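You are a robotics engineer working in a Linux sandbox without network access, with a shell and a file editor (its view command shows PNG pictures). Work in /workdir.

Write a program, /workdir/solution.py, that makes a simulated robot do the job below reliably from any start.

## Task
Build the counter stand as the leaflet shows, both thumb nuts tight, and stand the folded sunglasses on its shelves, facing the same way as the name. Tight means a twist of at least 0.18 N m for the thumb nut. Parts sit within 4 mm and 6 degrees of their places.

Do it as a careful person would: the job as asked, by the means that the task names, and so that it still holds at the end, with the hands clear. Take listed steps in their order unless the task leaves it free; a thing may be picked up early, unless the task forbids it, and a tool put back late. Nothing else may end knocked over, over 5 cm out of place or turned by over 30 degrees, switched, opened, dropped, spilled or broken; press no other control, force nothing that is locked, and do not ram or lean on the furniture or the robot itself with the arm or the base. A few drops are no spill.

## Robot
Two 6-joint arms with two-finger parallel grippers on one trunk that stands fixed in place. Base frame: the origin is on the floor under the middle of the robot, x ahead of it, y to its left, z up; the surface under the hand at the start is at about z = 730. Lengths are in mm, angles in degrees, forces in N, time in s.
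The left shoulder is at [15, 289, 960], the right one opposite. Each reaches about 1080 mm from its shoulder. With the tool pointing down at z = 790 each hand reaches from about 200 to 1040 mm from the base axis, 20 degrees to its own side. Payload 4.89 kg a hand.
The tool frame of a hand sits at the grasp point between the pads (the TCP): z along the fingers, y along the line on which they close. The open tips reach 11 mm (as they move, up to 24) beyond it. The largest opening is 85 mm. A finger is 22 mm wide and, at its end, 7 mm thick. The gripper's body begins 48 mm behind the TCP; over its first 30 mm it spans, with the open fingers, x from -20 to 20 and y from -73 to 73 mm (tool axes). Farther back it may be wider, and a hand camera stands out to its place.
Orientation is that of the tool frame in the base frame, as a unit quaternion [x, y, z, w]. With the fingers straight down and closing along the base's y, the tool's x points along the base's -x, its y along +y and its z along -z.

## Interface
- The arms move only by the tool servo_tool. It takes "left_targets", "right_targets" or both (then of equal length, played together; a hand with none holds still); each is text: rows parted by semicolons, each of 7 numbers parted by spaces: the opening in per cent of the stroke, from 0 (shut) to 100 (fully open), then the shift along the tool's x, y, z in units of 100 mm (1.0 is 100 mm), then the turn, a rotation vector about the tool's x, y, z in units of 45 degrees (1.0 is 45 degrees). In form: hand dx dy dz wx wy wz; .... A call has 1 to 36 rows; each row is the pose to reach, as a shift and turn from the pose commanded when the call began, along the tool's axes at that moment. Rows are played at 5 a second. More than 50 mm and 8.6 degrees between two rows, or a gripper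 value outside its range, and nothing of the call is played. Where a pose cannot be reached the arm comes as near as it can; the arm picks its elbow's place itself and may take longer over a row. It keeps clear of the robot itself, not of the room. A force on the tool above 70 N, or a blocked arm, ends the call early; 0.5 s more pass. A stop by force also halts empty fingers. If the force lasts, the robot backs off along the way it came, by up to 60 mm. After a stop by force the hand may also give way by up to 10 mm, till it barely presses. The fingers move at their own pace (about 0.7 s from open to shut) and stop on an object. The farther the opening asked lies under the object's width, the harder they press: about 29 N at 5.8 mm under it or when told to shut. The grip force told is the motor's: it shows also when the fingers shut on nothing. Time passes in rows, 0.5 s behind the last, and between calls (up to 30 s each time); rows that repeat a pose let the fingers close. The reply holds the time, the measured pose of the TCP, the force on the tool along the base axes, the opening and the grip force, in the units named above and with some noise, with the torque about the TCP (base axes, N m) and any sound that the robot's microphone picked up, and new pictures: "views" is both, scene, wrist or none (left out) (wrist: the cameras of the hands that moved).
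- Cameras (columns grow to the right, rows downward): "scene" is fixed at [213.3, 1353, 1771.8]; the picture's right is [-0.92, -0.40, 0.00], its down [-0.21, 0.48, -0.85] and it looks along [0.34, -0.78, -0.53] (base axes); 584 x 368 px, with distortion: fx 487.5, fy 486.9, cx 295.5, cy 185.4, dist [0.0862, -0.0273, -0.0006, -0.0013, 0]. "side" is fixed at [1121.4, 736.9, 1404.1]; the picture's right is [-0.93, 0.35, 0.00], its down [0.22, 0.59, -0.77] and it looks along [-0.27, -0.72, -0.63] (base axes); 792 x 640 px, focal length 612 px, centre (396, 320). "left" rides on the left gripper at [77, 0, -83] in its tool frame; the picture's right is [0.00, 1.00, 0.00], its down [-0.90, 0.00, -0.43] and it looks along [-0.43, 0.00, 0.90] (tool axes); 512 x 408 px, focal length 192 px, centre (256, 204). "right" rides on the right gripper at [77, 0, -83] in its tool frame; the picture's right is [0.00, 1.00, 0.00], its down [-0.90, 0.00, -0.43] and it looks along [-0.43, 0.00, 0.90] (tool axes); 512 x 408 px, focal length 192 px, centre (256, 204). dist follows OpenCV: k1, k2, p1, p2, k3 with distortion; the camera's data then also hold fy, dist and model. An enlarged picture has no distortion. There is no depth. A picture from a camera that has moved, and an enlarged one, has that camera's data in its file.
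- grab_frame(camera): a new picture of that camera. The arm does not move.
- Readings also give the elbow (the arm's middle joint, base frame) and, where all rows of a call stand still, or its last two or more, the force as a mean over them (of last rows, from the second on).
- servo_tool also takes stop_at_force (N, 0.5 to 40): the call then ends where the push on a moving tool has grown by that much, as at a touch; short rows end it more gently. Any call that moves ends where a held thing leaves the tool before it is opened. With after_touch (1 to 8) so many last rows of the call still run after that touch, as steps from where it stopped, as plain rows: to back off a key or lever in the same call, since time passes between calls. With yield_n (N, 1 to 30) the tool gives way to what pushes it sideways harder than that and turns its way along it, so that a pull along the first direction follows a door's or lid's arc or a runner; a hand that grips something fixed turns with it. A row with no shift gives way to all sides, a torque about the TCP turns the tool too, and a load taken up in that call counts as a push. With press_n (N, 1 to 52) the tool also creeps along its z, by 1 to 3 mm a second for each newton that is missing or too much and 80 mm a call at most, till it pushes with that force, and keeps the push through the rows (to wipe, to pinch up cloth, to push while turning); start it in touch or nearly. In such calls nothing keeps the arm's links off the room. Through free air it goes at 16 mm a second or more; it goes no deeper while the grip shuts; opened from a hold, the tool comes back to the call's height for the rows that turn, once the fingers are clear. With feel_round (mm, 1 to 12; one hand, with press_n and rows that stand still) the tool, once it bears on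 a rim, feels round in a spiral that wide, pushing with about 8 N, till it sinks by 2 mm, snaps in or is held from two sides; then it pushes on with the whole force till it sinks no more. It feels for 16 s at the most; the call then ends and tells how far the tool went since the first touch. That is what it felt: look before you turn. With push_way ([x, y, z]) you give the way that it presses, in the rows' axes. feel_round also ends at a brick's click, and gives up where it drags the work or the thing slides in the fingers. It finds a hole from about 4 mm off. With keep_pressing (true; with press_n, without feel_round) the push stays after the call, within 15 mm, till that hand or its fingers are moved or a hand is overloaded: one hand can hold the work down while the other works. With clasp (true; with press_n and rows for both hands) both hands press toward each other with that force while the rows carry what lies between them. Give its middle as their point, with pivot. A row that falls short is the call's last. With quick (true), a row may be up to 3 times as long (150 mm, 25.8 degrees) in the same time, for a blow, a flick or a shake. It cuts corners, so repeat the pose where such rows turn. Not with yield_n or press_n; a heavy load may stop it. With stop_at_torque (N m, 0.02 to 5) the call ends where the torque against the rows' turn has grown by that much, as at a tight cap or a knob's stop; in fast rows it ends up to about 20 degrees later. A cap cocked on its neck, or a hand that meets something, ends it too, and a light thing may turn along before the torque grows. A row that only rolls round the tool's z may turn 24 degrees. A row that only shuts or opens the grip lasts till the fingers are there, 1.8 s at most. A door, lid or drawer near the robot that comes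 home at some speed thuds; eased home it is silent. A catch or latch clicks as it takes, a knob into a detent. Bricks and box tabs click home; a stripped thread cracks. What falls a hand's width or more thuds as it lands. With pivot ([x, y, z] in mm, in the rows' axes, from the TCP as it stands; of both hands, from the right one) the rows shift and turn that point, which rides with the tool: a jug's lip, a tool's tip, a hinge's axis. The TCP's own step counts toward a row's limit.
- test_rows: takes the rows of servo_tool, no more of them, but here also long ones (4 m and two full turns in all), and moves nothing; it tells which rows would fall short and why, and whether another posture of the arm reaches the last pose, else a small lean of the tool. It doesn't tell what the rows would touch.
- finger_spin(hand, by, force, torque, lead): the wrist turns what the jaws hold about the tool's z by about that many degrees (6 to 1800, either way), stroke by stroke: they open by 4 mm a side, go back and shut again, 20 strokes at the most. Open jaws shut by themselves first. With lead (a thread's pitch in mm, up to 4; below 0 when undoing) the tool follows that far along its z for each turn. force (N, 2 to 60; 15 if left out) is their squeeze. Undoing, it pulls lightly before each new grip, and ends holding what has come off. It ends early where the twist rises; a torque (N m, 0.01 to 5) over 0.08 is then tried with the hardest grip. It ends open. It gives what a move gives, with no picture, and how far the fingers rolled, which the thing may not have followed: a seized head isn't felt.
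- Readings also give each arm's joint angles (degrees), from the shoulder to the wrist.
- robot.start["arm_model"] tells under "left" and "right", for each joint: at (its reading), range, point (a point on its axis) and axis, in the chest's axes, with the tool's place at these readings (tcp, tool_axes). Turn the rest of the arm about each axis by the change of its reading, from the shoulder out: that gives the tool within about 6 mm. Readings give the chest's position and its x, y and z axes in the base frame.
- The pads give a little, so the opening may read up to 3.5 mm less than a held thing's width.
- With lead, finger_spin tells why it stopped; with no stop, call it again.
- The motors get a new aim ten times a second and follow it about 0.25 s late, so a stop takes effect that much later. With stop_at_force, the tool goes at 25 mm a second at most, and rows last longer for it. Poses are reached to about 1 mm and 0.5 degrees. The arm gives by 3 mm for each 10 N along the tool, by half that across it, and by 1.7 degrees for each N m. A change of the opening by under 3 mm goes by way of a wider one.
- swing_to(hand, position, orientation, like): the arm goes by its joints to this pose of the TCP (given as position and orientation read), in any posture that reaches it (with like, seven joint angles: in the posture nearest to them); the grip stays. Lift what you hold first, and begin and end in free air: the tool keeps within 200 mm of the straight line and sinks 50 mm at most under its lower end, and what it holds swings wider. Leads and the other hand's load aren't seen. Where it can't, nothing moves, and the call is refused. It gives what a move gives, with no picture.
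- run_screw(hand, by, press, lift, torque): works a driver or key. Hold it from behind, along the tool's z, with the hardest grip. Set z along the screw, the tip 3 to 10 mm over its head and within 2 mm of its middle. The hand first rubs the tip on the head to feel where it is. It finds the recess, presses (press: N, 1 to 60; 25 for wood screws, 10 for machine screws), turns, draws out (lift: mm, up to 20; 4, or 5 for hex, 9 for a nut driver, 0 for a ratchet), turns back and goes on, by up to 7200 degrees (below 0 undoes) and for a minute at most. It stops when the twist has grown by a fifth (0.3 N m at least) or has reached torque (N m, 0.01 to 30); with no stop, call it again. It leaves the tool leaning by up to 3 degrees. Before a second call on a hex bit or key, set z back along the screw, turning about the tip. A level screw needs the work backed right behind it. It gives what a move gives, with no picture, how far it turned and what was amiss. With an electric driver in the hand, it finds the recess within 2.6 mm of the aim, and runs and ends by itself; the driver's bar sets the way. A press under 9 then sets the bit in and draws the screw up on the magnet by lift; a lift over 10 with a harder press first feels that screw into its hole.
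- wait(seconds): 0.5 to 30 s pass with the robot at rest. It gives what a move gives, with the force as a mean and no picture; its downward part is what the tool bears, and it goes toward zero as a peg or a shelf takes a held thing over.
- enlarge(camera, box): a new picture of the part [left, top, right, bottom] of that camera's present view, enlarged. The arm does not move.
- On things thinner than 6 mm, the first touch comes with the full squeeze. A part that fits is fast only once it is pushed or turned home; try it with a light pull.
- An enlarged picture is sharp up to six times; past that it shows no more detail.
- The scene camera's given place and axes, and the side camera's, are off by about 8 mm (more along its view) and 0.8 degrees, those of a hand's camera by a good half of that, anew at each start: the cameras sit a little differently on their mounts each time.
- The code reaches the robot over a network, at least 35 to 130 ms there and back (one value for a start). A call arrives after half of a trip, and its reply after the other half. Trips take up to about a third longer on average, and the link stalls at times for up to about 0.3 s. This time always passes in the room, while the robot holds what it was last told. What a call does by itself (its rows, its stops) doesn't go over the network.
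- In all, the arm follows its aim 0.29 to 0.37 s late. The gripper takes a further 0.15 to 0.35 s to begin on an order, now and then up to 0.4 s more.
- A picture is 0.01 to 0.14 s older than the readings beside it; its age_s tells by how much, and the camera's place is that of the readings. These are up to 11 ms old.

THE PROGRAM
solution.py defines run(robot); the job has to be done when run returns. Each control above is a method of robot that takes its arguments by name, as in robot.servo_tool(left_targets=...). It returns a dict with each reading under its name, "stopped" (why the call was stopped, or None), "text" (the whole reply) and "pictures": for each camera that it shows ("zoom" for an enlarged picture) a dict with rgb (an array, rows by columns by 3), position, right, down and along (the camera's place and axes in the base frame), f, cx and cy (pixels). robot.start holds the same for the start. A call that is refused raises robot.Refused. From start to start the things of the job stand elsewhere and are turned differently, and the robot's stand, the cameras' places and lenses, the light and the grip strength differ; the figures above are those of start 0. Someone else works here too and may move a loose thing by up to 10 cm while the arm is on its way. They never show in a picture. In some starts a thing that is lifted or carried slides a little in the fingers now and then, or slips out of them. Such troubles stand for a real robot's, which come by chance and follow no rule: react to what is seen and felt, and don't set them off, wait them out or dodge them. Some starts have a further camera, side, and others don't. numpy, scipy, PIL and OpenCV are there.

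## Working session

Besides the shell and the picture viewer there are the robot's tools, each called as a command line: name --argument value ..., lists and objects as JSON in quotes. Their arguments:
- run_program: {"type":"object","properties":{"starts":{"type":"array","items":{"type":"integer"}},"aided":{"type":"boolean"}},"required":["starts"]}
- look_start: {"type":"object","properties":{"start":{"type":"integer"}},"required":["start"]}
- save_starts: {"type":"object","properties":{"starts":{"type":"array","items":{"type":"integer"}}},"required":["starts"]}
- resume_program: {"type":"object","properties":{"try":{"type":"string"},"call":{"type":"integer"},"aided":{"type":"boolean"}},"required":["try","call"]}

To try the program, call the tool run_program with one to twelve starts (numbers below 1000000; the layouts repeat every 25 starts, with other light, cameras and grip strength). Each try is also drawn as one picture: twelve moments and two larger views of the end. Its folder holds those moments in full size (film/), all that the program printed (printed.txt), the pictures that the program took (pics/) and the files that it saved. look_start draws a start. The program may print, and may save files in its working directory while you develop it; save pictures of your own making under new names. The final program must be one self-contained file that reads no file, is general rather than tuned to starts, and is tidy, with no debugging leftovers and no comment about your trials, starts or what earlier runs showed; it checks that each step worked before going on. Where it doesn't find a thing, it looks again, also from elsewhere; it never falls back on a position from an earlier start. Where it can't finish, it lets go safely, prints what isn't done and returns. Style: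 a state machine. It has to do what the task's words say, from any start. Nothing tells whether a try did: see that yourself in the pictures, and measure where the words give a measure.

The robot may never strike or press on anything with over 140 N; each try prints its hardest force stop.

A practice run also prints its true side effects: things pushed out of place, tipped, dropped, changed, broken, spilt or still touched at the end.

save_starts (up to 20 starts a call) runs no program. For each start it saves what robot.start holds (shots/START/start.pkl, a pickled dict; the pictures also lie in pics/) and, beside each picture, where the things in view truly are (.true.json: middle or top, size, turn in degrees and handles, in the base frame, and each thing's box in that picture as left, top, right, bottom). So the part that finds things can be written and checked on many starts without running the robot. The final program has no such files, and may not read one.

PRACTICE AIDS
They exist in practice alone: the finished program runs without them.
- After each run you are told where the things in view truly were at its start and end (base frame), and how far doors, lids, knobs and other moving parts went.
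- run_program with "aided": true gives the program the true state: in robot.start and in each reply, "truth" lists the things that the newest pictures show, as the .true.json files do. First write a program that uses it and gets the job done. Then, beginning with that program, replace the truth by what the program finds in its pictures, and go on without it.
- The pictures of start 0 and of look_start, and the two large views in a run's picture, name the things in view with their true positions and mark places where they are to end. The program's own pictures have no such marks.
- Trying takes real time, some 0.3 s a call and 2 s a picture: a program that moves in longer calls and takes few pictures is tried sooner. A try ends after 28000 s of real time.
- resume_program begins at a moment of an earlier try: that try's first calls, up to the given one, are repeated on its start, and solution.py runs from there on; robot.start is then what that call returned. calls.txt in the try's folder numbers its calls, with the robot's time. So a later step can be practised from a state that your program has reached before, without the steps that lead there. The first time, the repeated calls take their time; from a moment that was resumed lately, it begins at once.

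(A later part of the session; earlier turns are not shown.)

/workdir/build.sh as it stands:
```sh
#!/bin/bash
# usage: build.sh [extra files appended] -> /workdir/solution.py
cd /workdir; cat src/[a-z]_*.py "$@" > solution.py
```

```bash
cd /workdir; cat src/e_plan.py
```

```text
# ---------------------------------------------------------------------------- planning

STAND_OFF = 85.0
HOVER = 16.0
SKEWS = {"board": ((12, 22, 32), (12, 22, 32)), "mirror": ((), (3, 6)), "other": ((12, 22, 32), ())}


class Trouble(Exception):
    """Something did not go as planned."""


class NoWay(Trouble):
    """The arm can't get there."""


@functools.cache
def hand_boxes(opening):
    """The gripper, with a margin round all but its pads."""
    boxes = gripper_boxes(opening)
    return np.concatenate([boxes[:2], grown(boxes[2:], 3)])


def hands_of(grips, opened=False, releasing=False):
    return np.array([hand_boxes(grip.opening(releasing) if opened else grip.width) for grip in grips])


def visit_costs(arm, poses, grips, obstacles, rise, releasing=False):
    """What it costs the arm to take a part from, or leave it at, each pose by each grip (inf: it can't)."""
    tools = poses[:, None] @ tools_of(grips)
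    shut, opened = hands_of(grips), hands_of(grips, True, releasing)
    stages = [(tools, shut), (along(Z, rise) @ tools, shut)]
    stages += [(tools @ along(Z, -back), opened) for back in (0, 25, 55, STAND_OFF)]
    joints, margins = arm.solve(np.array([stage for stage, _ in stages]))
    margin = np.where(np.ptp(joints[..., 5], axis=0) < 90, margins.min(0), -1)
    room = np.where(margin > 0, 10.0, -1.0)
    for (_, hands), stage in zip(stages, joints):
        live = np.nonzero(room > 1.2)
        if len(live[0]):
            room[live] = np.minimum(room[live], clearance(arm.boxes(stage[live], hands[live[1]]), obstacles, 10))
    lean = np.degrees(np.arccos(np.clip(-tools[..., 2, 2], -1, 1)))
    costs = 0.6 * (lean / 60) ** 2 + 1.5 * np.maximum(0, 1 - margin / 20) ** 2 + 0.5 * (1 - room / 10) ** 2
    return np.where(room > 1.2, costs, np.inf)


def joint_path(arm, corners, spacing=10.0):
    """Joint angles along straight legs in joint space, about `spacing` of hand travel apart."""
    path = [corners[:1]]
    for start, end in zip(corners, corners[1:]):
        travel = np.radians(np.abs(end - start)) @ (900, 900, 550, 350, 300, 150)
        path.append(np.linspace(start, end, int(travel / spacing / 2) + 2)[1:])
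    return np.concatenate(path)


def route(arm, start, goal, hand, obstacles, table):
    """A free way in joint space, and the room along it: out into free air, across, and in again."""
    low_things = np.concatenate([obstacles, [box((500, 1500), 1200, (0, table + 45))]])

    def ways_out(joints, wanted):
        tool = arm.links(joints)[0]
        inward = unit((arm.base - place_of(tool)) * (1, 1, 0))
        shifts = np.array([up * Z + back * inward for up in (0, 30, 70, 120, 180, 250) for back in (0, 30, 80, 160)])
        ends, margins = arm.solve(np.concatenate([frame(shifts) @ tool, tool @ along(Z, [-50, -110])]))
        costs = np.r_[length(shifts), 50, 110]
        usable = (margins > -2) & (np.abs(ends[:, 5] - joints[5]) < 90)
        usable[usable] = clearance(arm.boxes(ends[usable], hand), low_things, wanted) >= wanted
        least = min(clearance(arm.boxes(joints, hand), obstacles, wanted) - 2, wanted - 2)
        return [(cost, end) for cost, end in zip(costs[usable], ends[usable])
                if clearance(arm.boxes(joint_path(arm, np.array([joints, end])), hand), obstacles, wanted).min() > least]

    def free(corners, wanted):
        path = joint_path(arm, np.array(corners), 20)
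        return clearance(arm.boxes(path, hand), low_things, wanted).min() > wanted - 3

    for wanted in (35, 18, 8):
        pairs = sorted(itertools.product(ways_out(start, wanted), ways_out(goal, wanted)), key=lambda p: p[0][0] + p[1][0])
        trials = [[first, last] for (_, first), (_, last) in pairs[:100:3] + pairs[100::12]]
        trials += [[first, (first + last) / 2 + (0, -up, bend, bend - up, 0, 0), last]
                   for up, bend in ((15, 0), (30, 10), (45, 35)) for (_, first), (_, last) in pairs[::max(1, len(pairs) // 6)]]
        for corners in trials:
            if (np.array(corners) < JOINT_HIGH + 2).all() and free(corners, wanted):
                path = joint_path(arm, np.array([start, *corners, goal]), 4)
                return path, clearance(arm.boxes(path, hand), obstacles, 35)
    raise NoWay(f"the {arm.name} arm finds no free way")


def viewpoints(arm, target, points, obstacles, screens, slants, distances, prefer=None):
    """Tool frames from which the arm's camera sees the points round `target`, the best first."""
    options = np.array(list(itertools.product(range(0, 360, 20), slants, distances, range(0, 360, 45))), float)
    heading, slant, distance, roll = options.T
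    rays = frame(target) @ about(Z, heading) @ about(Y, 180 - slant)
    cameras = rays @ along(Z, -distance) @ about(Z, roll) @ about(X, -12)
    tools = cameras @ inv(CAMERA_MOUNT)
    joints, margins = arm.solve(tools)
    live = (margins > 6) & (tools[:, 2, 2] < 0.1)
    live[live] = clearance(arm.boxes(joints[live], hand_boxes(STROKE)), obstacles, 40) >= 40
    tools, joints, eyes = tools[live], joints[live], place_of(cameras[live])
    spots, index = np.unique(eyes.round(1), axis=0, return_inverse=True)
    unseen = hidden(spots, points, screens, 3).mean(1)[index]
    costs = 6 * unseen + np.abs(joints - arm.joints).max(1) / 200 + np.maximum(0, 1 - margins[live] / 25)
    costs += (distance[live] - distances[0]) / 300 + np.abs(slant[live] - slants[0]) / 50
    if prefer:
        costs += prefer(unit(target - eyes), tools)
    return tools[np.argsort(costs)]


def stroke_range(arm, axis, grip, obstacles):
    """The angles about the axis between which the hand can turn a nut, the more anticlockwise one first."""
    angles = np.arange(-150, 151, 5)
    joints, margins = arm.solve(axis @ about(Z, angles) @ grip.tool)
    free = (margins > 2) & (clearance(arm.boxes(joints, hand_boxes(grip.opening(True))), obstacles, 2) > 1)
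    high = np.min(angles[~free & (angles > 0)], initial=155) - 5
    low = np.max(angles[~free & (angles < 0)], initial=-155) + 5
    if high - low < 30:
        raise NoWay(f"the {arm.name} arm has no room to turn the nut")
    spare = max(0, high - low - 150) // 2
    return high - spare, low + spare


@dataclass(eq=False)
class Plan:
    """How a part gets on: who holds it and how, and to which pose it goes for what."""
    cost: float
    arm: Arm
    grip: Grip
    action: str
    pose: np.ndarray
    next_grip: Grip = None


def best_of(plans):
    return min(filter(None, plans), key=lambda plan: plan.cost, default=None)


def cheapest(grips, costs, count):
    order = [i for i in np.argsort(costs)[:count] if np.isfinite(costs[i])]
    return [grips[i] for i in order], costs[order]


def spread(grips, costs, count):
    """Cheap grips that differ from one another."""
    grips, costs = cheapest(grips, costs, len(grips))
    tools, chosen = tools_of(grips), []
    handicap = np.zeros(len(grips))
    for _ in range(min(count, len(grips))):
        chosen.append(np.argmin(costs + handicap))
        distance, angle = apart(tools[chosen[-1]], tools)
        handicap = np.maximum(handicap, 1.5 * np.exp(-distance / 40 - angle / 30))
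        handicap[chosen] = np.inf
    return [grips[i] for i in chosen], costs[chosen]


class Planner:
    """Finds the way of one thing to its seat: straight, from hand to hand, or by way of the table."""

    def __init__(self, cell, thing, step):
        self.cell, self.thing, self.step, self.shape = cell, thing, step, thing.shape
        self.obstacles = cell.obstacles(thing)
        self.seats = cell.foot.pose @ step.seat @ self.shape.turns
        if self.shape is MIRROR:
            self.seats = np.concatenate(along(Z, [0, 8, 16, 24, 32])[:, None] @ self.seats)
        self.drops = self.seats[:, 2, 3] - self.seats[0, 2, 3]

    def seating(self, arm, grips):
        """The cost of seating the thing by each grip, and the seat that goes with it."""
        costs = np.concatenate([
            visit_costs(arm, self.seats[self.drops == drop], grips, self.obstacles, self.step.entry + HOVER - drop, True)
            + drop / 3 for drop in np.unique(self.drops)])
        if self.shape is NUT:
            turned = [np.roll(costs, notches, 0) for notches in range(6)]
            costs = np.max(turned[:3], 0) + np.tensordot((1.5, 0.4, 0.4), np.isinf(turned[3:]), 1)
        return costs.min(0) + [grip.cost for grip in grips], self.seats[costs.argmin(0)]

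    def endings(self):
        """For each arm, good grips by which it can seat the thing, with their costs."""
        return {arm: spread(self.shape.grips, self.seating(arm, self.shape.grips)[0], 24) for arm in self.cell.arms}

    @property
    def relays(self):
        """For each arm, grips from above, by which it can put the thing down for the other."""
        costs = np.array([grip.cost + 8 + 4 * grip.tool[2, 2] for grip in self.shape.grips])
        return dict.fromkeys(self.cell.arms, spread(self.shape.grips, costs, 12))

    def picks(self, grips):
        """For each arm, those of the grips by which it can take the thing, with their costs."""
        if not grips:
            return {}
        if self.shape is NUT:
            grips = [replace(grip, tool=turn @ grip.tool) for turn in self.shape.turns for grip in grips]
        taken, pose = [grip.taken() for grip in grips], self.thing.pose[None]
        skews = length(turn_of(np.array([grip.skew for grip in grips])))
        costs = {arm: visit_costs(arm, pose, taken, self.obstacles, self.thing.rise)[0] + (skews > 0) + skews / 15
                 for arm in self.cell.arms}
        return {arm: cheapest(grips, costs[arm], len(grips)) for arm in costs if np.isfinite(costs[arm]).any()}

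    def askew(self, grips):
        """The grips turned off the part's faces, for what is too far away to take squarely."""
        thing, turned = self.thing, []
        swings, tilts = SKEWS.get(thing.name, SKEWS["other"] if not thing.carrier else ((), ()))
        for grip in grips:
            closing, pivot = (thing.pose @ grip.tool)[:3, 1], 12 * Z if thing.carrier else np.array(grip.spot)
            turns = [angle * Z for angle in swings] + [angle * unit(np.cross(Z, closing)) for angle in tilts]
            for turn in turns + [-turn for turn in turns]:
                skew = frame(pivot, turn @ thing.pose[:3, :3]) @ frame(-pivot)
                turned.append(replace(grip, skew=skew, slack=16 + length(turn) * (4 if thing.carrier else 0.9)))
        return turned

    def grip_sets(self):
        """The usual grips, then ever more strained ones."""
        yield self.shape.grips
        steep = [grip for grip in self.shape.grips if (self.thing.pose @ grip.tool)[2, 2] < -0.4]
        leaned = [grip.leaned(angle) for grip in steep for angle in (-5, 5)]
        for grips in (leaned + self.askew(steep), self.askew(leaned)):
            reached = np.max([arm.solve(self.thing.pose @ tools_of([grip.taken() for grip in grips]))[1]
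                              for arm in self.cell.arms], 0) > 0
            yield self.shape.admitted(list(itertools.compress(grips, reached)))

    def from_table(self):
        plan = None
        for grips, enough in zip(self.grip_sets(), (6, np.inf, np.inf)):
            plan = best_of([plan, self.onward(self.picks(grips))])
            if plan and plan.cost < enough:
                break
        return plan

    def onward(self, holds):
        """The best plan from any of the holds: {arm: (grips, costs so far)}."""
        plans = []
        for arm, (grips, costs) in holds.items():
            ends, seats = self.seating(arm, grips)
            best = np.argmin(costs + ends)
            if np.isfinite(ends[best]):
                plans.append(Plan(costs[best] + ends[best], arm, grips[best], "seat", seats[best]))
        if min((plan.cost for plan in plans), default=np.inf) > 3 and not self.shape.tall:
            plans.append(self.by_table(holds))
        if min((plan.cost for plan in plans if plan), default=np.inf) > (3 if self.shape.tall else 9):
            plans.append(self.by_hand(holds, self.endings))
        if not any(plans) and not self.shape.tall:
            fallen = {arm: hold for arm, hold in holds.items() if min(grip.tool[2, 2] for grip in hold[0]) > -0.5}
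            plans.append(self.by_hand(fallen, self.relays))
        return best_of(plans)

    def by_table(self, holds):
        spots = self.cell.free_spots(self.thing)
        if not len(spots) or not holds:
            return None
        onward = np.full(len(spots), np.inf)
        for arm, (grips, costs) in self.endings.items():
            if grips:
                onward = np.minimum(onward, (visit_costs(arm, spots, grips, self.obstacles, 20) + costs).min(1))
        plans = []
        for arm, (grips, costs) in holds.items():
            grips, costs = spread(grips, costs + [min(grip.cost, 0.6) for grip in grips], 12)
            total = visit_costs(arm, spots, grips, self.obstacles, 20, True) + costs + onward[:, None] + 1.5
            spot, grip = np.unravel_index(total.argmin(), total.shape)
            if np.isfinite(total.min()):
                plans.append(Plan(total.min(), arm, grips[grip], "put down", spots[spot]))
        return best_of(plans)

    def by_hand(self, holds, endings):
        def sweep(grips):
            opened = hands_of(grips, True)
            return tools_of(grips)[:, None] @ np.concatenate([along(Z, -back) @ opened for back in (0, 25, 55)], 1)

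        pairs = []
        for giver, (grips, costs) in holds.items():
            taker = self.cell.other(giver)
            grips, costs = spread(grips, costs + [grip.cost / 2 for grip in grips], 60)
            shut, swept = tools_of(grips)[:, None] @ hands_of(grips), sweep(grips)
            for end, end_cost in zip(*endings[taker]):
                room = np.minimum(clearance(shut, sweep([end])[0], 15),
                                  clearance(swept, end.tool @ hand_boxes(end.width), 15))
                pairs += [(cost + end_cost + 2 * (1 - gap / 15) ** 2, giver, grip, end)
                          for cost, gap, grip in zip(costs, room, grips) if gap > 4]
        pairs = sorted(pairs, key=lambda pair: pair[0])[:80:2]
        tilted = frame(turn=np.multiply.outer([-90, -45, 45, 90], [X, Y])).reshape(-1, 4, 4)
        return self.meeting(pairs, frame()[None]) or self.meeting(pairs, tilted)

    def meeting(self, pairs, tilts):
        """The best hand-over by one of the pairs of grips, with the thing tilted in one of the given ways."""
        places = [(x, y, self.cell.table + z) for x, z in ((560, 230), (680, 300)) for y in (-120, 0, 120)]
        poses = (frame(places)[:, None] @ about(Z, np.arange(0, 360, 20))).reshape(-1, 1, 4, 4)
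        poses = (poses @ tilts @ frame(-self.shape.middle)).reshape(-1, 4, 4)
        poses = poses[clearance(poses[:, None] @ self.shape.hull, self.obstacles, 50) >= 50]
        plans = []
        for cost, giver, grip, end in pairs:
            taker = self.cell.other(giver)
            costs = (visit_costs(giver, poses, [grip], self.obstacles, 0) + visit_costs(taker, poses, [end], self.obstacles, 0))[:, 0]
            for index in np.argsort(costs)[:min(4, np.isfinite(costs).sum())]:
                backs = along(Z, [0, -STAND_OFF])
                first, second = (arm.boxes(arm.solve(poses[index] @ hold.tool @ backs)[0], hand_boxes(hold.opening()))
                                 for arm, hold in ((giver, grip), (taker, end)))
                if min(clearance(a[:, :6], np.concatenate(b), 40).min() for a, b in ((first, second), (second, first))) >= 40:
                    plans.append(Plan(cost + costs[index] / 2 + 1.5, giver, grip, "hand over", poses[index], end))
                    break
            if len(plans) >= 5:
                break
        return best_of(plans)
```

```bash
cd /workdir; cat src/f_cell.py
```

```text
# ---------------------------------------------------------------------------- the robot in its cell

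STRAIGHT_DOWN = about(Y, 180)
HOLD_DOUBT = np.array([4, 1, 3, 1.2, 5, 1.2])
HONEYCOMB = frame(sorted(((1.7 * i + 0.85 * j, 1.47 * j, 0) for i, j in itertools.product(range(-2, 3), repeat=2)
                          if abs(i + j) < 3), key=length))


class Cell(Scene):
    """The robot among the things, and its basic moves."""

    def __init__(self, robot):
        super().__init__()
        self.robot = robot
        self.arms = [Arm("left", robot.start), Arm("right", robot.start)]
        self.at_rest = True

    def other(self, arm):
        return self.arms[arm is self.arms[0]]

    def obstacles(self, *without):
        room = [box((450, 1600), 1200, (self.table - 100, self.table)), TRUNK]
        return np.concatenate([room] + [thing.hull for thing in self.things if thing not in without])

    def free_spots(self, thing, count=120):
        """Poses on the table at which the thing can be put down with room round it."""
        grid = [(x, y, self.table) for x in range(520, 900, 30) for y in range(-560, 560, 30)
                if cv2.pointPolygonTest(self.table_outline, (x, y), True) > 40]
        poses = frame(grid)[:, None] @ about(Z, np.arange(0, 360, 20)) @ frame(-thing.shape.middle * (1, 1, 0))
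        poses = poses.reshape(-1, 4, 4)
        bounds = box(*zip(thing.shape.corners.min(0), thing.shape.corners.max(0)))
        room = clearance(poses[:, None] @ bounds, self.obstacles(thing)[2:], 70)
        mixing = np.random.default_rng(0).uniform(0, 20, len(poses))
        order = np.argsort(0.05 * np.abs(poses[:, 0, 3] - 740) + mixing - room)
        return poses[order[room[order] > 20][:count]]

    def call(self, control, **arguments):
        reply = getattr(self.robot, control)(**arguments)
        self.at_rest = control != "servo_tool"
        for arm in self.arms:
            if f"{arm.name}_position" in reply:
                arm.read(reply)
        for arm in self.arms:
            if arm.load:
                arm.load.pose = arm.tool @ inv(arm.hold)
                if not arm.holding:
                    raise Trouble(f"the {arm.load.name} slipped out of the hand")
        return reply

    def play(self, arm, tools, opening=None, **options):
        """Plays tool frames as rows. Tells why the arm stopped early, if it did."""
        if opening is not None:
            arm.opening = opening
        while len(tools):
            steps = inv(arm.command) @ tools
            wide = np.nonzero(length(turn_of(steps)) > 160)[0]
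            count = min([36, len(tools), *wide[:1]])
            rows = np.column_stack([np.full(count, arm.opening / STROKE * 100),
                                    place_of(steps[:count]) / 100, turn_of(steps[:count]) / 45])
            text = "; ".join(" ".join(f"{value:.6f}" for value in row) for row in rows)
            stopped = self.call("servo_tool", **{f"{arm.name}_targets": text}, **options)["stopped"]
            if stopped or "press_n" in options:
                arm.command = arm.tool
                return stopped
            arm.command, tools = tools[count - 1], tools[count:]
        return None

    def glide(self, arm, tool, step=25.0, **options):
        """A straight move."""
        distance, angle = apart(arm.command, tool)
        count = int(max(distance / step, angle / 6)) + 1
        return self.play(arm, blend(arm.command, tool, np.arange(1, count + 1) / count), **options)

    def set_fingers(self, arm, opening):
        self.play(arm, arm.command[None], opening)

    def settle(self, arm, tool, within=0.4, tries=4):
        """Goes to a tool frame close by in free air, and trims the pose till it reads right."""
        for _ in range(tries):
            arm.command = blend(arm.command, arm.tool, 0.7)
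            if self.glide(arm, tool, 12, stop_at_force=15):
                raise Trouble(f"the {arm.name} hand met something")
            if close(arm.tool, tool, within, 0.7 * within):
                break

    def travel(self, arm, tool, opening=None):
        """Takes the arm, and what it holds, through free air to a tool frame."""
        (start, goal), (_, margin) = arm.solve(np.array([arm.command, tool]))
        if margin < -3:
            raise NoWay(f"the {arm.name} arm can't reach the pose")
        hand = [hand_boxes(round(arm.width))]
        if arm.load:
            hand.append(inv(arm.hold) @ arm.load.shape.hull)
        if opening is not None and abs(opening - arm.width) > 1:
            hand.append(hand_boxes(opening))
        obstacles = np.concatenate([self.obstacles(arm.load), grown(self.other(arm).body(), 5)])
        path, room = route(arm, start, goal, np.concatenate(hand), obstacles, self.table)
        tools = arm.links(path)[0]
        distance, angle = apart(tools[:-1], tools[1:])
        if arm.load:
            room = np.minimum(room, length(place_of(tools) - place_of(tool)) / 4)
        pace = np.clip(np.minimum(room[:-1], room[1:]) / 30, 0.3, 1)
        effort = np.r_[0, np.cumsum(np.maximum(distance / 46, angle / 8) / pace + 1e-6)]
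        marks = np.linspace(0, effort[-1], int(effort[-1]) + 2)[int(close(tools[0], arm.command, 1, 0.2)):]
        rows = arm.links(np.column_stack([np.interp(marks, effort, joint) for joint in path.T]))[0]
        stopped = self.play(arm, np.concatenate([rows, [tool]]), opening)
        if not stopped and not close(arm.tool, tool, 6, 3):
            self.call("wait", seconds=1)
        missed = apart(arm.tool, tool)[0]
        arm.command = blend(arm.command, arm.tool, 0.6 if missed < 6 else 1)
        if stopped or missed > 12:
            raise Trouble(f"the {arm.name} arm did not arrive")

    def park(self, *arms):
        for arm in arms:
            home = frame((arm.base[0] + 380, arm.base[1] + 60 * arm.side, self.table + 330)) @ STRAIGHT_DOWN
            if not arm.load and not close(arm.tool, home, 20, 10):
                self.travel(arm, home, STROKE)

    def look(self, arm, points, margin=0.12):
        """A picture of the arm's camera, enlarged to what it takes to show the points."""
        if not self.at_rest:
            self.call("wait", seconds=0.5)
        local = carry(inv(arm.tool @ CAMERA_MOUNT), points)
        pixels = np.clip(FOCAL * local[:, :2] / np.maximum(local[:, 2:], 1) + FRAME_SIZE / 2, 0, FRAME_SIZE)
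        share = np.clip((np.ptp(pixels, axis=0) / FRAME_SIZE).max() * (1 + 2 * margin), 1 / 6, 1)
        half = FRAME_SIZE * share / 2
        middle = np.clip((pixels.min(0) + pixels.max(0)) / 2, half, FRAME_SIZE - half)
        reply = self.call("enlarge", camera=arm.name, box=[round(v) for v in (*(middle - half), *(middle + half))])
        screens = np.concatenate([arm.body()[6:-3], self.other(arm).body()])
        picture = Picture(reply["pictures"]["zoom"], arm, screens)
        arm.offsets.append(place_of(picture.mount @ inv(CAMERA_MOUNT)) - place_of(arm.reading))
        return picture

    def observe(self, arm, points, slants, distances, prefer=None, avoid=()):
        """Takes the arm's empty hand to where its camera sees the points. Tells whether it got there."""
        obstacles = np.concatenate([self.obstacles(), self.other(arm).body(), *avoid])
        screens = np.concatenate([self.other(arm).body(), self.solids()])
        for tool in viewpoints(arm, points.mean(0), points, obstacles, screens, slants, distances, prefer)[:40:8]:
            try:
                self.travel(arm, tool, STROKE)
                return True
            except NoWay:
                continue
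        return False

    def view(self, points, slants, distances, prefer=None):
        """Pictures of the points from each free hand that can get a view of them."""
        pictures = []
        for arm in self.arms:
            if not arm.load and self.observe(arm, points, slants, distances, prefer):
                pictures.append(self.look(arm, points))
                self.park(arm)
        return pictures

    def sweep(self, aside):
        """Pictures of the whole table, from places that lie `aside` of the usual ones."""
        pictures = []
        for arm, lanes in zip(self.arms, ((330, 60), (-480, -200))):
            for y, (x, pitch) in itertools.product(() if arm.load else lanes, ((700, 26), (760, 53))):
                camera = frame((x - abs(aside) / 2, y + aside, self.table + 470)) @ about(Y, 180 - pitch) @ about(Z, 90)
                try:
                    self.travel(arm, camera @ inv(CAMERA_MOUNT), STROKE)
                except NoWay:
                    continue
                pictures.append(self.look(arm, carry(camera, np.array([(-72, -97, 100), (72, 17, 100)])), 0))
            self.park(arm)
        return pictures

    def close_in(self, arm, tool):
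        """Brings the open fingers round a thing."""
        self.settle(arm, tool @ along(Z, -STAND_OFF), 1.5, 1)
        self.settle(arm, tool @ along(Z, -26), 0.7, 3)
        if self.glide(arm, tool, stop_at_force=8) and not close(arm.tool, tool, 3, 3):
            raise Trouble(f"the {arm.name} hand met something")

    def clasp(self, arm, thing, grip):
        """Shuts the fingers on a thing; on sunglasses only lightly."""
        for opening in np.arange(grip.width - 2, 5, -3.1) if "glasses" in thing.name else [0]:
            self.set_fingers(arm, opening)
            if arm.squeeze > 7:
                break
        if not arm.holding or abs(arm.width - grip.width) > 6:
            raise Trouble(f"the fingers did not find the {thing.name}")
        miss = place_of(inv(thing.pose @ grip.taken().tool) @ arm.tool) * (1, 0, 1)
        arm.load, arm.grip, arm.hold = thing, replace(grip, skew=frame()), grip.tool @ frame(miss)

    def let_go(self, arm):
        arm.load = None
        self.set_fingers(arm, arm.grip.opening(releasing=True))
        self.glide(arm, arm.command @ along(Z, -STAND_OFF), 20)

    def measure_hold(self, arm, pictures):
        """Measures how the held thing sits between the fingers."""
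        thing, tool = arm.load, next(picture.tool for picture in pictures if picture.arm is arm)
        fits, jammed = [], arm.width > arm.grip.width + 1.2 and "glasses" not in thing.name
        for scale in (1, (3, 3, 3, 8, 3, 8) if jammed else (3, 1, 3, 1, 3, 1)):
            guess = Guess(thing.shape, tool @ inv(arm.hold), tool @ along(Z, 8), HOLD_DOUBT * scale)
            fits.append(self.measure(guess, pictures, thing))
        fit = fits[1] if fits[1].agreement > fits[0].agreement + 0.05 else fits[0]
        if fit.agreement > 0.05:
            arm.hold = inv(fit.pose) @ tool
            thing.pose = arm.tool @ inv(arm.hold)

    def hover(self, arm, pose, entry, spot):
        """Holds the load over a pose that it is to enter, and looks at it and at the spot with both cameras."""
        thing, observer = arm.load, self.other(arm)
        self.travel(arm, along(Z, entry + HOVER) @ pose @ arm.hold)
        points = np.concatenate([thing.corners, spot + 14 * CUBE])
        ways = pose @ arm.hold @ along(Z, [0, -STAND_OFF])
        room = arm.boxes(arm.solve(ways)[0], hand_boxes(arm.grip.opening()))
        across = 0.65 if thing.shape is NUT else 1
        self.observe(observer, points, (62, 50, 75), 200 + thing.shape.radius + np.array([0, 90, 200]),
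                     lambda rays, _: 2 * np.abs(across - np.abs(unit(rays * (1, 1, 0)) @ arm.tool[:3, 1])), room)
        pictures = [self.look(hand, points) for hand in self.arms]
        self.measure_hold(arm, pictures)
        return pictures

    def lower(self, arm, mouth, seat, entry, slack, force):
        """Lowers the load along the mouth's axis, and on to its seat. Tells whether it came within `slack` of that."""
        def height():
            return arm.load.pose[2, 3] - seat[2, 3]

        self.settle(arm, along(Z, entry + 4) @ mouth @ arm.hold)
        stopped = self.glide(arm, along(Z, max(entry - 16, -7)) @ mouth @ arm.hold, 2, stop_at_force=force)
        if not stopped and entry > 9:
            self.glide(arm, along(Z, -7) @ seat @ arm.hold, 4, stop_at_force=force)
        before = np.inf
        while slack < height() < before - 3:
            before, down = height(), arm.command[:3, :3].T @ -Z
            self.play(arm, np.array([arm.command] * 6), press_n=force + 3, push_way=down.tolist())
        if height() <= slack:
            return True
        self.glide(arm, along(Z, entry + 5 - height()) @ arm.command, 12)
        return False

    def insert(self, arm, mouth, seat, entry, slack):
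        """Lowers the load into its seat. Where it catches on the rim, it is lifted and tried a little aside."""
        if not any(self.lower(arm, aside @ mouth, seat, entry, slack, 5) for aside in HONEYCOMB):
            raise Trouble(f"the {arm.load.name} does not go into its place")

    def lay(self, arm, pose, slack):
        """Lowers the load till it stands on what is under it."""
        if not self.lower(arm, pose, pose, 6, slack, 2.5):
            raise Trouble(f"the {arm.load.name} does not go down to its place")

    def set_down(self, arm, pose, entry=0):
        self.hover(arm, pose, entry, place_of(pose))
        if entry:
            self.insert(arm, pose, pose, entry, 7)
        else:
            self.lay(arm, pose, 7)
        self.let_go(arm)
        self.park(self.other(arm))
```

```bash
cd /workdir; cat src/g_job.py
```

```text
# ---------------------------------------------------------------------------- the job

SNUG, TIGHT = 0.1, 0.26
ROUNDS = 24


class Job(Cell):
    """The state machine: each state does its work and returns the next one."""

    def __init__(self, robot):
        super().__init__(robot)
        self.done, self.tight, self.first_pictures = {}, [], []
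        self.step = self.thing = self.plan = self.origin = self.last_seen = None
        self.rounds = 0

    def work(self):
        state = self.survey
        while state:
            try:
                state = state()
            except (Trouble, self.robot.Refused) as trouble:
                print(f"{state.__name__}: {trouble}")
                self.rounds += 1
                state = self.recover if self.rounds < ROUNDS else self.give_up

    @property
    def holder(self):
        return next((arm for arm in self.arms if arm.load), None)

    def seat(self, step):
        return self.foot.pose @ step.seat

    def seated(self, thing):
        """The thing as it would be in the present step's seat."""
        return Thing(thing.name, self.seat(self.step), self.foot, self.step.entry + 5)

    def sits(self, thing, step, height=3):
        misses = inv(self.seat(step)) @ thing.pose @ thing.shape.turns
        x, y, z = place_of(misses[0])
        return np.hypot(x, y) < 6 and abs(z) < height and length(turn_of(misses)).min() < (15 if thing.shape is NUT else 7)

    def survey(self):
        """Finds the table and everything on it."""
        self.things, self.first_pictures = [], []
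        pictures = self.first_pictures
        for arm in self.arms:
            self.find_pads(self.look(arm, carry(arm.tool, PADS.corners)))
        for aside in (0, 70, -70):
            pictures += self.sweep(aside)
            self.find_table(pictures)
            self.discover("easel", pictures)
            if self.calibrate(pictures):
                for name in SHAPES:
                    self.discover(name, pictures, fallen=aside < 0 and bool(SHAPES[name].grips))
                if not any(self.lacking(step.name) for step in STEPS):
                    break
        if not self.named("foot"):
            raise Trouble("the foot is not to be seen")
        return self.align_cameras

    def align_cameras(self):
        """Takes close pictures of the foot from all sides, to learn how the hand cameras are mounted."""
        points, pictures = carry(self.foot.pose, FOOT.corners * (0.8, 1, 1)), self.first_pictures
        for arm in self.arms:
            tools = [STRAIGHT_DOWN]
            for slants, distance in (((10, 0, 20), 230), ((40, 30), 260), ((25, 10), 170), ((40, 30), 260), ((25, 10), 170)):
                def novel(_, options):
                    return -np.minimum(apart(options[:, None], np.array(tools))[1].min(1), 100) / 40

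                if self.observe(arm, points, slants, (distance, distance + 60), novel):
                    pictures.append(self.look(arm, points))
                    tools.append(arm.tool)
            self.park(arm)
        if not self.calibrate(pictures):
            raise Trouble("the pictures of the foot do not agree")
        self.step, self.first_pictures = STEPS[0], []
        return self.choose

    def choose(self):
        """Goes on to the first open step, and plans the way of its part."""
        for self.step in (step for step in STEPS if step not in self.done):
            things = [thing for thing in self.named(self.step.name) if thing not in self.done.values()]
            things = [thing for thing in things if thing.carrier is self.foot] or things
            if not things:
                return self.give_up
            if self.sits(things[0], self.step) and not things[0].unsure and (things[0].shape is not NUT or things[0] in self.tight):
                self.done[self.step], self.rounds = things[0], 0
                continue
            if things[0].shape is BOARD and things[0].unsure:
                self.thing = things[0]
                return self.identify
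            plans = {Planner(self, thing, self.step).from_table(): thing for thing in things}
            self.plan = best_of(plans)
            self.rounds += 1
            if not self.plan or self.rounds >= ROUNDS:
                return self.give_up
            self.thing = plans[self.plan]
            return self.approach
        return self.inspect

    def identify(self):
        """Looks at the part from one side after another, till its marks tell which way round it is."""
        thing, holder, turns = self.thing, self.holder, FLIPS[self.thing.name]
        votes, likely = 0, np.ones(len(turns), bool)
        self.park(*self.arms)
        for distance in (260, 200, 340, 260):
            faces = np.concatenate([(thing.pose @ turns[likely])[:, :3, :3] @ mark.inward for mark in MARKS[thing.name]])
            pictures = self.view(thing.corners, (55, 45, 65), distance + np.array([0, 100, 220]),
                                 lambda rays, _: 4 * (1 - (rays @ faces.T).max(1)))
            if holder:
                pictures.append(self.look(holder, thing.corners))
                self.measure_hold(holder, pictures)
            elif not self.relocate(thing, pictures):
                return self.miss(thing)
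            votes += np.array([self.markings(thing, pose, pictures) for pose in thing.pose @ turns])
            likely = votes > votes.max() - 0.3
            if likely.sum() == 1:
                turn = turns[likely][0]
                thing.pose, thing.unsure = thing.pose @ turn, False
                if holder:
                    holder.turn_load(turn)
                    self.origin.pose = self.origin.pose @ turn
                return self.carry_on if holder else self.choose
        raise Trouble(f"it can't be made out which way round the {thing.name} is")

    def approach(self):
        """Brings the open hand before the part and looks whether it is still there."""
        arm, grip, thing = self.plan.arm, self.plan.grip, self.thing
        self.park(self.other(arm))
        self.travel(arm, thing.pose @ grip.taken().tool @ along(Z, -STAND_OFF), grip.opening())
        planned = thing.pose
        if not self.relocate(thing, [self.look(arm, np.concatenate([thing.corners, place_of(planned) + 35 * CUBE]))]):
            return self.miss(thing)
        if thing.shape is NUT:
            thing.pose = frame(place_of(thing.pose) - place_of(planned)) @ planned
        return self.take if close(thing.pose, planned, 7, 5) else self.choose

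    def take(self):
        """Grips the part and lifts it free."""
        arm, grip, thing = self.plan.arm, self.plan.grip, self.thing
        self.close_in(arm, thing.pose @ grip.taken().tool)
        fit = self.measure(self.expected(thing, 2), [self.look(arm, thing.corners, 0.3)], thing)
        if fit.sight > 0.25 and (fit.agreement < 0.05 or apart(fit.pose, thing.pose)[0] > 5):
            raise Trouble(f"the {thing.name} is no longer between the fingers")
        if thing.shape is NUT and self.sits(thing, self.step, 9):
            arm.grip = grip
            return self.tighten
        self.origin = replace(thing)
        self.clasp(arm, thing, grip)
        thing.carrier, thing.rise = None, Thing.rise
        self.glide(arm, along(Z, self.origin.rise) @ arm.command, 10)
        return self.carry_on

    def carry_on(self):
        """Plans the way on for the part as it is held."""
        arm = self.holder
        self.park(self.other(arm))
        self.plan = Planner(self, self.thing, self.step).onward({arm: ([arm.grip], np.zeros(1))})
        if not self.plan:
            return self.put_back
        return {"seat": self.mount, "put down": self.put_down, "hand over": self.hand_over}[self.plan.action]

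    def put_down(self):
        """Lays the part where a hand can take it afresh."""
        self.set_down(self.holder, self.plan.pose)
        self.thing.pose = self.plan.pose
        return self.choose

    def put_back(self):
        """Returns the part to where it was taken from."""
        self.set_down(self.holder, self.origin.pose, self.origin.rise - 5 if self.origin.carrier else 0)
        self.thing.move_to(self.origin)
        return self.choose

    def hand_over(self):
        """Passes the part to the other hand."""
        giver, grip, thing = self.holder, self.plan.next_grip, self.thing
        taker = self.other(giver)
        self.travel(giver, self.plan.pose @ giver.hold)
        self.travel(taker, thing.pose @ grip.tool @ along(Z, -STAND_OFF), grip.opening())
        self.measure_hold(giver, [self.look(arm, thing.corners) for arm in self.arms])
        self.close_in(taker, thing.pose @ grip.tool)
        self.clasp(taker, thing, grip)
        self.let_go(giver)
        return self.carry_on

    def mount(self):
        """Aims the part at what it goes on, and lowers it into its seat."""
        arm, step, thing, seat = self.holder, self.step, self.thing, self.seat(self.step)
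        offset = inv(seat) @ self.plan.pose
        drop = offset[2, 3]
        arm.turn_load(about(Z, -turn_of(offset)[2]))
        pictures = self.hover(arm, along(Z, drop) @ seat, step.entry - drop, place_of(seat) + step.entry * Z)
        if thing.unsure:
            return self.identify
        if not close(arm.hold, arm.grip.tool, 9, 8):
            raise Trouble(f"the {thing.name} has shifted in the hand")
        mouth = self.measure_mouth(pictures)
        if "glasses" in thing.name:
            self.lay(arm, blend(mouth, seat, 0.5), 3)
        elif thing.shape is NUT:
            self.insert(arm, mouth, mouth, step.entry, 8)
            return self.tighten
        elif drop:
            self.insert(arm, along(Z, drop + 7) @ mouth, along(Z, drop + 7) @ seat, step.entry - drop - 7, 2)
        else:
            self.insert(arm, mouth, seat if step.supports else mouth, step.entry, 2.5)
        return self.release

    def measure_mouth(self, pictures):
        """The present step's seat, put where the parts that it goes on are seen to stand."""
        step, seat, shifts = self.step, self.seat(self.step), []
        for support, nominal in ([(self.done[STEPS[number]], self.seat(STEPS[number])) for number in step.supports]
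                                 or [(self.foot, self.foot.pose)]):
            guess = Guess(support.shape, nominal, nominal @ along(Z, 14), np.array([1, 1, 0.5, 1.5, 1.5, 1.5]))
            if support.shape is FOOT:
                guess = Guess(FOOT, nominal, seat, np.array([1.5, 1.5, 0.5, 0, 0, 0.3]))
            fit = self.measure(guess, pictures, support)
            if fit.sight > 0.2 and fit.agreement < 0 and fit.quality < 0.4:
                self.last_seen = place_of(seat)
                raise Trouble(f"the {support.name} is not in its place")
            shifts.append(fit.pose @ inv(nominal))
        left, right = (carry(shift @ seat, np.array([(x, 0, step.entry)]))[0]
                       for shift, x in ((shifts[0], -62), (shifts[-1], 62)))
        x = unit((right - left) * (1, 1, 0))
        mouth = frame_of_axes((left + right) / 2 - step.entry * Z, x, np.cross(Z, x), Z)
        if step.name == "nut":
            mouth = self.measure(Guess(STUD, mouth, mouth, np.array([1.5, 1.5, 0.3, 0, 0, 0])), pictures).pose
        return mouth

    def tighten(self):
        """Turns the nut stroke by stroke: lightly till it is snug, then slowly with the full grip."""
        arm = self.plan.arm
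        arm.load, grip, seat = None, arm.grip, self.seat(self.step)
        axis = seat @ about(Z, turn_of(inv(seat) @ arm.tool @ inv(grip.tool))[2])
        obstacles = np.concatenate([self.obstacles(self.thing), self.other(arm).body()])
        first, last = stroke_range(arm, axis @ along(Z, 1), grip, obstacles)

        def swing(end, pace, sink, **options):
            start = turn_of(inv(axis) @ arm.command @ inv(grip.tool))[2]
            shares = np.linspace(0, 1, int(abs(end - start) / pace) + 2)[1:]
            poses = axis @ along(Z, 2 - sink * shares) @ about(Z, start + shares * (end - start))
            return self.play(arm, poses @ grip.tool, **options)

        stops = 0
        for turned in range(0, 4500, first - last):
            self.set_fingers(arm, grip.opening(releasing=True))
            swing(first, 22, 0, quick=True)
            firm = stops or turned > 2800
            self.set_fingers(arm, 0 if firm else grip.width - 3.5)
            if not arm.holding or abs(arm.width - grip.width) > 4:
                raise Trouble("the nut is not on its post")
            stopped = (swing(last, 3, 1, stop_at_torque=TIGHT) if firm else
                       swing(last, 20, 1.5, quick=True, stop_at_torque=SNUG))
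            stops = stops + 1 if stopped else 0
            if stops == 3:
                self.tight.append(self.thing)
                return self.release
        self.thing.move_to(self.seated(self.thing))
        raise Trouble("the nut does not come tight")

    def release(self):
        """Lets go, and looks whether the part sits in its place."""
        arm, thing = self.plan.arm, self.thing
        thing.move_to(self.seated(thing))
        self.let_go(arm)
        found = self.relocate(thing, [self.look(hand, thing.corners, 0.25) for hand in self.arms])
        self.park(self.other(arm))
        return self.choose if found else self.miss(thing)

    def inspect(self):
        """Looks the finished stand over."""
        self.park(*self.arms)
        pictures = self.view(np.concatenate([thing.corners for thing in self.done.values()]), (45, 55, 35), (360, 440, 520))
        for step, thing in self.done.items():
            fit = self.measure(self.expected(thing, 2), pictures, thing)
            if thing.shape.colour and fit.sight > 0.5 and not fit.plausible:
                self.step = step
                return self.miss(self.done.pop(step))
        print("The stand is built and the sunglasses stand on it.")
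        return None

    def miss(self, thing, place=None):
        print(f"the {thing.name} is not where it was expected")
        self.thing, self.last_seen = thing, place_of(thing.pose) if place is None else place
        return self.search

    def search(self):
        """Looks for a missing part round the place where it was last seen, then all over the table."""
        thing = self.thing
        self.park(*self.arms)
        ring = (*self.last_seen[:2], self.table + 30) + CUBE * (140, 140, 30)
        pictures = self.view(ring, (20, 35, 5, 50), (360, 440, 520))
        for aside in (None, 0, 70):
            if aside is not None:
                pictures += self.sweep(aside)
            for base in self.named("foot") + self.named("block"):
                fit = self.measure(self.expected(base, 1), pictures, base)
                if fit.sight > 0.3 and fit.agreement < 0.1 and fit.quality < 0.4:
                    self.relocate(base, pictures)
            if self.holder:
                self.last_seen = None
                return self.carry_on
            if self.relocate(thing, pictures, fallen=True):
                nearer = self.view(thing.corners, (35, 20, 50), 170 + thing.shape.radius + np.array([0, 80, 160]))
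                if self.relocate(thing, nearer + pictures[:2], fallen=True):
                    self.last_seen = None
                    return self.choose
        return self.give_up

    def recover(self):
        """Draws the empty hands back after trouble, and takes the work up again."""
        for arm in self.arms:
            arm.command = arm.tool
        for arm in self.arms:
            dropped = arm.load and not arm.holding
            if dropped:
                thing, arm.load, self.last_seen = arm.load, None, place_of(arm.load.pose)
                places = [self.origin, self.seated(thing)]
                thing.move_to(min(places, key=lambda place: length((place_of(place.pose) - self.last_seen)[:2])))
            elif arm.load:
                arm.grip = replace(arm.grip, tool=arm.hold)
            others = np.concatenate([self.obstacles(), self.other(arm).body()])
            if dropped or not arm.load and clearance(arm.body(), others) < 25:
                self.set_fingers(arm, max(arm.opening, min(arm.width + RELEASE_SLACK, STROKE)))
                self.glide(arm, arm.command @ along(Z, -STAND_OFF), stop_at_force=15)
        if not self.step:
            return self.survey
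        if self.last_seen is not None:
            return self.search
        return self.carry_on if self.holder else self.choose

    def give_up(self):
        """Puts back what is held, clears the hands and tells what is left undone."""
        for action in (self.recover, lambda: self.holder and self.put_back(), lambda: self.park(*self.arms)):
            try:
                action()
            except (Trouble, self.robot.Refused) as trouble:
                print(f"give_up: {trouble}")
        print("Not done:", ", ".join(step.name for step in STEPS if step not in self.done) or "the last check")
        return None


def run(robot):
    Job(robot).work()
```

```bash
cd /workdir; cat dev/log.py dev/fake.py; cat dev/ed.py
```

```text
import pickle,time,traceback,builtins,sys
np.set_printoptions(precision=1,suppress=True,linewidth=190)
NM={'concrete foot':'foot','drilled block':'block','grooved upright':'upright','long maple post':'long post','short maple post':'short post','mirror panel':'mirror','name board':'board','small shelf':'shelf','thumb nut':'nut','sample sunglasses':'glasses'}
NAME={id(v):k for k,v in SHAPES.items()}; NAME[id(STUD)]='stud'; NAME[id(PADS)]='pads'
class Dev(Job):
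    truth=[]; cases=[]; pics={}; t=0; state=''; notes=[]; quiet=False
    def work(self):
        for n in 'survey align_cameras choose identify approach take carry_on put_down put_back hand_over mount tighten release inspect search recover give_up'.split():
            def wrap(f,n=n):
                def g():
                    self.state=n; c0=time.process_time()
                    if n not in('choose','carry_on'): print('%4.0f %s %s'%(self.t,n.upper(),self.step.name if self.step else ''))
                    if n in('put_back','search','recover','give_up'): self.notes.append('%.0f %s %s'%(self.t,n,self.step.name if self.step else ''))
                    try: return f()
                    except (Trouble,self.robot.Refused) as e: self.notes.append('%.0f %s: %s'%(self.t,n,str(e)[:90])); raise
                    finally:
                        p=self.plan
                        if n in('choose','carry_on') and p: print('     plan',self.step.name,p.arm.name,p.action,'%.1f'%p.cost,'spot',p.grip.spot,'w',p.grip.width,'skew %.0f'%length(turn_of(p.grip.skew)),'lean %.0f'%np.degrees(np.arccos(np.clip(-p.grip.tool[2,2],-1,1))),'cpu %.0f'%(time.process_time()-c0))
                        if n in('survey','align_cameras'): print('     cam',[a.errors.round(2).tolist() for a in self.arms],'foot',[t.pose[:3,3] for t in self.named('foot')],len(self.things))
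                g.__name__=n; return g
            setattr(self,n,wrap(getattr(self,n)))
        super().work()
    def call(self,control,**a):
        R=self.robot; me=self
        class P:
            Refused=R.Refused
            def __getattr__(s,k):
                def f(**a):
                    r=getattr(R,k)(**a); me.t=r.get('t',me.t)
                    if r.get('pictures') and r.get('truth') is not None: me.truth=[t for t in r['truth'] if t['name'] in NM]
                    h='left' if 'left_targets' in a else 'right'
                    snd=[l for l in r['text'].split('\n') if 'heard' in l]
                    if snd: me.notes.append('%.0f %s %s'%(me.t,me.state,snd[0]))
                    if r.get('stopped') or snd or 'press_n' in a or (me.state=='tighten' and 'stop_at_torque' in a):
                        A=me.arms[h=='right']; z=''
                        if me.step and me.state in('mount','tighten') and A.hold is not None:
                            T=frame(r[h+'_position'],np.degrees(Rotation.from_quat(r[h+'_orientation']).as_rotvec())); d=inv(me.seat(me.step))@T@inv(A.hold if A.load else A.grip.tool); z='at %s %.0f'%(place_of(d),turn_of(d)[2])
                        print('       >',(r.get('stopped') or '-').split('hand): ')[-1][:48],*snd,z,'F',np.array(r[h+'_force']),'tz',r[h+'_torque'][2],'w',r[h+'_gripper_width'],r[h+'_finger_force'],{k:v for k,v in a.items() if k.startswith(('stop','press'))})
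                    return r
                return f
        self.robot=P()
        try: return super().call(control,**a)
        finally: self.robot=R
    def look(self,arm,points,margin=.12):
        p=super().look(arm,points,margin); p.n=len(self.pics); p.truth=self.truth
        self.pics[p.n]=dict(png=cv2.imencode('.png',p.rgb)[1],arm=arm.name,screens=p.screens,mount=p.mount,focal=p.focal,centre=p.centre,truth=self.truth,t=self.t)
        return p
    def clasp(self,arm,thing,grip):
        try: super().clasp(arm,thing,grip)
        finally: print('     clasp w',arm.width,arm.squeeze,'F',arm.force)
    def vs(self,shape,pose,pictures):
        n=NAME[id(shape)].replace('orange ','').replace('white ',''); c=[t for p in pictures for t in p.truth if NM[t['name']]==n]
        if not c: return ''
        mid=carry(pose,(shape.middle*(1,n!='glasses',1))[None])[0]; t=min(c[::-1],key=lambda t:round(length(t['centre']-mid),1))
        return '| true %s yaw %.0f tilt %d'%((t['centre']-mid),(t['yaw']-np.degrees(np.arctan2(pose[1,0],pose[0,0]))+180)%360-180,t['tilt'])
    def keep(self,kind,shape,pictures,without,fit,**kw):
        self.cases.append(dict(kind=kind,state=self.state,t=self.t,shape=NAME[id(shape)],pics=[p.n for p in pictures],things=[(t.name,t.pose.copy(),t in without) for t in self.things],
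            cams={a.name:(a.errors.copy(),a.table_tone) for a in self.arms},outline=self.table_outline,fit=dict(fit.__dict__),**kw))
        return '     #%d %s %s q%.2f a%.2f s%.2f'%(len(self.cases)-1,kind,NAME[id(shape)],fit.quality,fit.agreement,fit.sight)
    def measure(self,guess,pictures,*without):
        f=super().measure(guess,pictures,*without); d=inv(guess.pivot)@f.pose@inv(guess.pose)@guess.pivot
        s=self.keep('measure',guess.shape,pictures,without,f,guess=(guess.pose,guess.pivot,guess.doubt))
        if self.state not in('survey','align_cameras'): print(s,'shift',place_of(d),turn_of(d),self.vs(guess.shape,f.pose,pictures))
        return f
    def find(self,shape,pictures,*without,**kw):
        f=super().find(shape,pictures,*without,**kw); print(self.keep('find',shape,pictures,without,f,**kw),'at',place_of(f.pose),'up',f.pose[2,:3],self.vs(shape,f.pose,pictures)); return f
    def calibrate(self,pictures):
        ok=super().calibrate(pictures)
        if not self.named('foot'): print('     no foot'); return ok
        self.keep('calibrate',FOOT,pictures,[],Fit(self.foot.pose)); print('     calibrated',ok,self.vs(FOOT,self.foot.pose,pictures)); return ok
    def markings(self,*a):
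        v=super().markings(*a); print('     markings %.2f'%v); return v
def run(robot):
    j=Dev(robot)
    try: j.work()
    except Exception: print(traceback.format_exc()[-1500:])
    pickle.dump((j.cases,j.pics),open('cases.pkl','wb'))
    import resource
    print(' '*2000+'\nt=%.0f done %d/12 rss %d cpu %.0f'%(j.t,len(j.done),resource.getrusage(0).ru_maxrss/1024,time.process_time()),*j.notes[:22],sep='\n')
"""kinematic stand-in robot with mocked vision, to catch errors before a real run"""
import sys; sys.path[:0]=['/workdir','/workdir/dev']
import os,pickle,numpy as np,importlib,io,contextlib
import off
import solution as S
class Fake:
    class Refused(Exception): pass
    def __init__(s,n,slip=None):
        s.start=pickle.load(open(f'/workdir/shots/{n}/start.pkl','rb')); s.r={k:v for k,v in s.start.items() if k not in('pictures','arm_model')}; s.n=0; s.r['text']=''
        s.T={h:S.Arm(h,s.start).tool for h in('left','right')}; s.W=[(t.name,t.pose) for t in off.things(n)]+[('easel',S.frame((1020,265,730),(0,0,-92)))]; s.turned=0; s.w={}; s.slip=slip; s.worst=99
    def servo_tool(s,left_targets=None,right_targets=None,**k):
        j=s.job; h='left' if left_targets else 'right'; arm=j.arms[h=='right']; R=np.array([[float(x) for x in r.split()] for r in (left_targets or right_targets).split(';')]); assert len(R)<=36
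        F=np.concatenate([[np.eye(4)],S.frame(R[:,1:4]*100,R[:,4:]*45)]); d,a=S.apart(F[:-1],F[1:]); q=3 if k.get('quick') else 1; assert d.max()<=50*q and a.max()<=8.6*q,(d.max(),a.max())
        m=arm.solve(s.T[h]@F)[1].min()
        if m<-.5: print('   !! margin %.1f in'%m,j.state)
        s.T[h]=s.T[h]@F[-1]; s.r['t']+=.2*len(R)+.7; s.n+=1; s.r['stopped']=None; o=R[-1,0]*.85
        if arm.load and k.get('stop_at_force',99)<7:
            floor=j.seat(j.step)[2,3]+6*(j.step.name=='nut') if j.state=='mount' else j.origin.pose[2,3] if j.state in('put_back','give_up') else 730
            z=(s.T[h]@S.inv(arm.hold))[2,3]
            if z<floor: s.T[h][2,3]+=floor-z; s.r['stopped']='force'
        if 'stop_at_torque' in k:
            s.turned+=a.sum()
            if s.turned>1800: s.r['stopped']='torque'
        elif j.state!='tighten': s.turned=0
        if j.state in('take','tighten'): s.w[h]=j.plan.grip.width
        if j.state=='hand_over' and arm is not j.plan.arm: s.w[h]=j.plan.next_grip.width
        if s.slip and arm.load and j.state=='mount' and j.step.name==s.slip: s.slip=None; s.w[h]=0; s.r['stopped']='left the tool'
        w=s.w.get(h,0); s.r[h+'_gripper_width']=max(o,w); s.r[h+'_finger_force']=float(np.clip(5*(w-o),0,29))
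        s.r[h+'_position']=s.T[h][:3,3].copy(); s.r[h+'_orientation']=S.Rotation.from_matrix(s.T[h][:3,:3]).as_quat()
        s.r[h+'_joint angles']=np.insert(arm.solve(s.T[h])[0],2,0)
        return dict(s.r)
    def wait(s,seconds): s.r['t']+=seconds; return dict(s.r,stopped=None)
    def enlarge(s,camera,box):
        C=s.T[camera]@S.CAMERA_MOUNT; s.pics=getattr(s,'pics',0)+1
        return dict(text='',stopped=None,pictures={'zoom':dict(rgb=np.zeros((40,50,3),np.uint8),position=C[:3,3],right=C[:3,0],down=C[:3,1],along=C[:3,2],f=300,cx=256,cy=204)})
def find(self,shape,pictures,*w,**k):
    for n,p in f.W:
        if S.SHAPES[n] is shape and not any(t.name==n and np.allclose(t.pose,p) for t in self.things): return S.Fit(p,1,.7,1)
    return S.Fit(np.eye(4))
def measure(self,g,p,*w):
    ok=self.state!='survey' or any(S.SHAPES[n] is g.shape and S.apart(q,g.pose)[0]<5 for n,q in f.W)
    return S.Fit(g.pose,1,.7 if ok else -.3,1)
def table(self,p): self.table_outline=S.cv2.convexHull(np.float32([(600,-720),(1300,-720),(1300,520),(600,520)]))
S.Scene.find=find; S.Scene.measure=measure; S.Scene.find_table=table; S.Scene.calibrate=lambda s,p:bool(s.named('foot')) or not s.things.append(S.Thing('foot',dict(f.W)['foot']))
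S.Scene.find_pads=lambda s,p:None
S.Scene.markings=lambda s,b,pose,p: 1. if np.allclose(pose,b.pose) else 0.
os.chdir('/tmp')
for n in eval(sys.argv[1]):
    f=Fake(n,*sys.argv[2:3]); f.job=j=S.Dev(f); j.notes=[]; j.cases=[]; j.pics={}; out=io.StringIO(); t0=S.time.time()
    with contextlib.redirect_stdout(out):
        try: j.work()
        except Exception: j.notes.append(S.traceback.format_exc()[-1200:])
    open(f'/tmp/fake{n}.txt','w').write(out.getvalue())
    print(n,'done',len(j.done),'t %.0f calls %d pics %d cpu %.0f'%(f.r['t'],f.n,f.pics,S.time.time()-t0),j.notes[:6],[l for l in out.getvalue().split('\n') if '!!' in l][:4],flush=True)
def sub(path,*pairs):
    path='/workdir/'+path; s=open(path).read()
    for a,b in pairs:
        assert s.count(a)==1,(path,a,s.count(a))
        s=s.replace(a,b)
    open(path,'w').write(s)
```

```bash
cd /workdir; nproc; ./build.sh dev/log.py; cd dev; for n in 14 18 24 17; do (timeout 500 python fake.py "[$n]" > /tmp/fk$n.out 2>&1 &) ; done; sleep 150; cat /tmp/fk14.out /tmp/fk18.out /tmp/fk24.out /tmp/fk17.out
```

```text
2
```

```bash
sleep 45; cat /tmp/fk14.out /tmp/fk18.out /tmp/fk24.out /tmp/fk17.out; pgrep -fa fake.py
```

```text
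import 5.7
14 done 12 t 830 calls 367 pics 104 cpu 147 [] []
import 5.7
18 done 12 t 784 calls 345 pics 102 cpu 150 [] []
import 5.7
24 done 12 t 775 calls 340 pics 100 cpu 149 [] []
import 5.1
17 done 12 t 819 calls 386 pics 100 cpu 154 [] []
```

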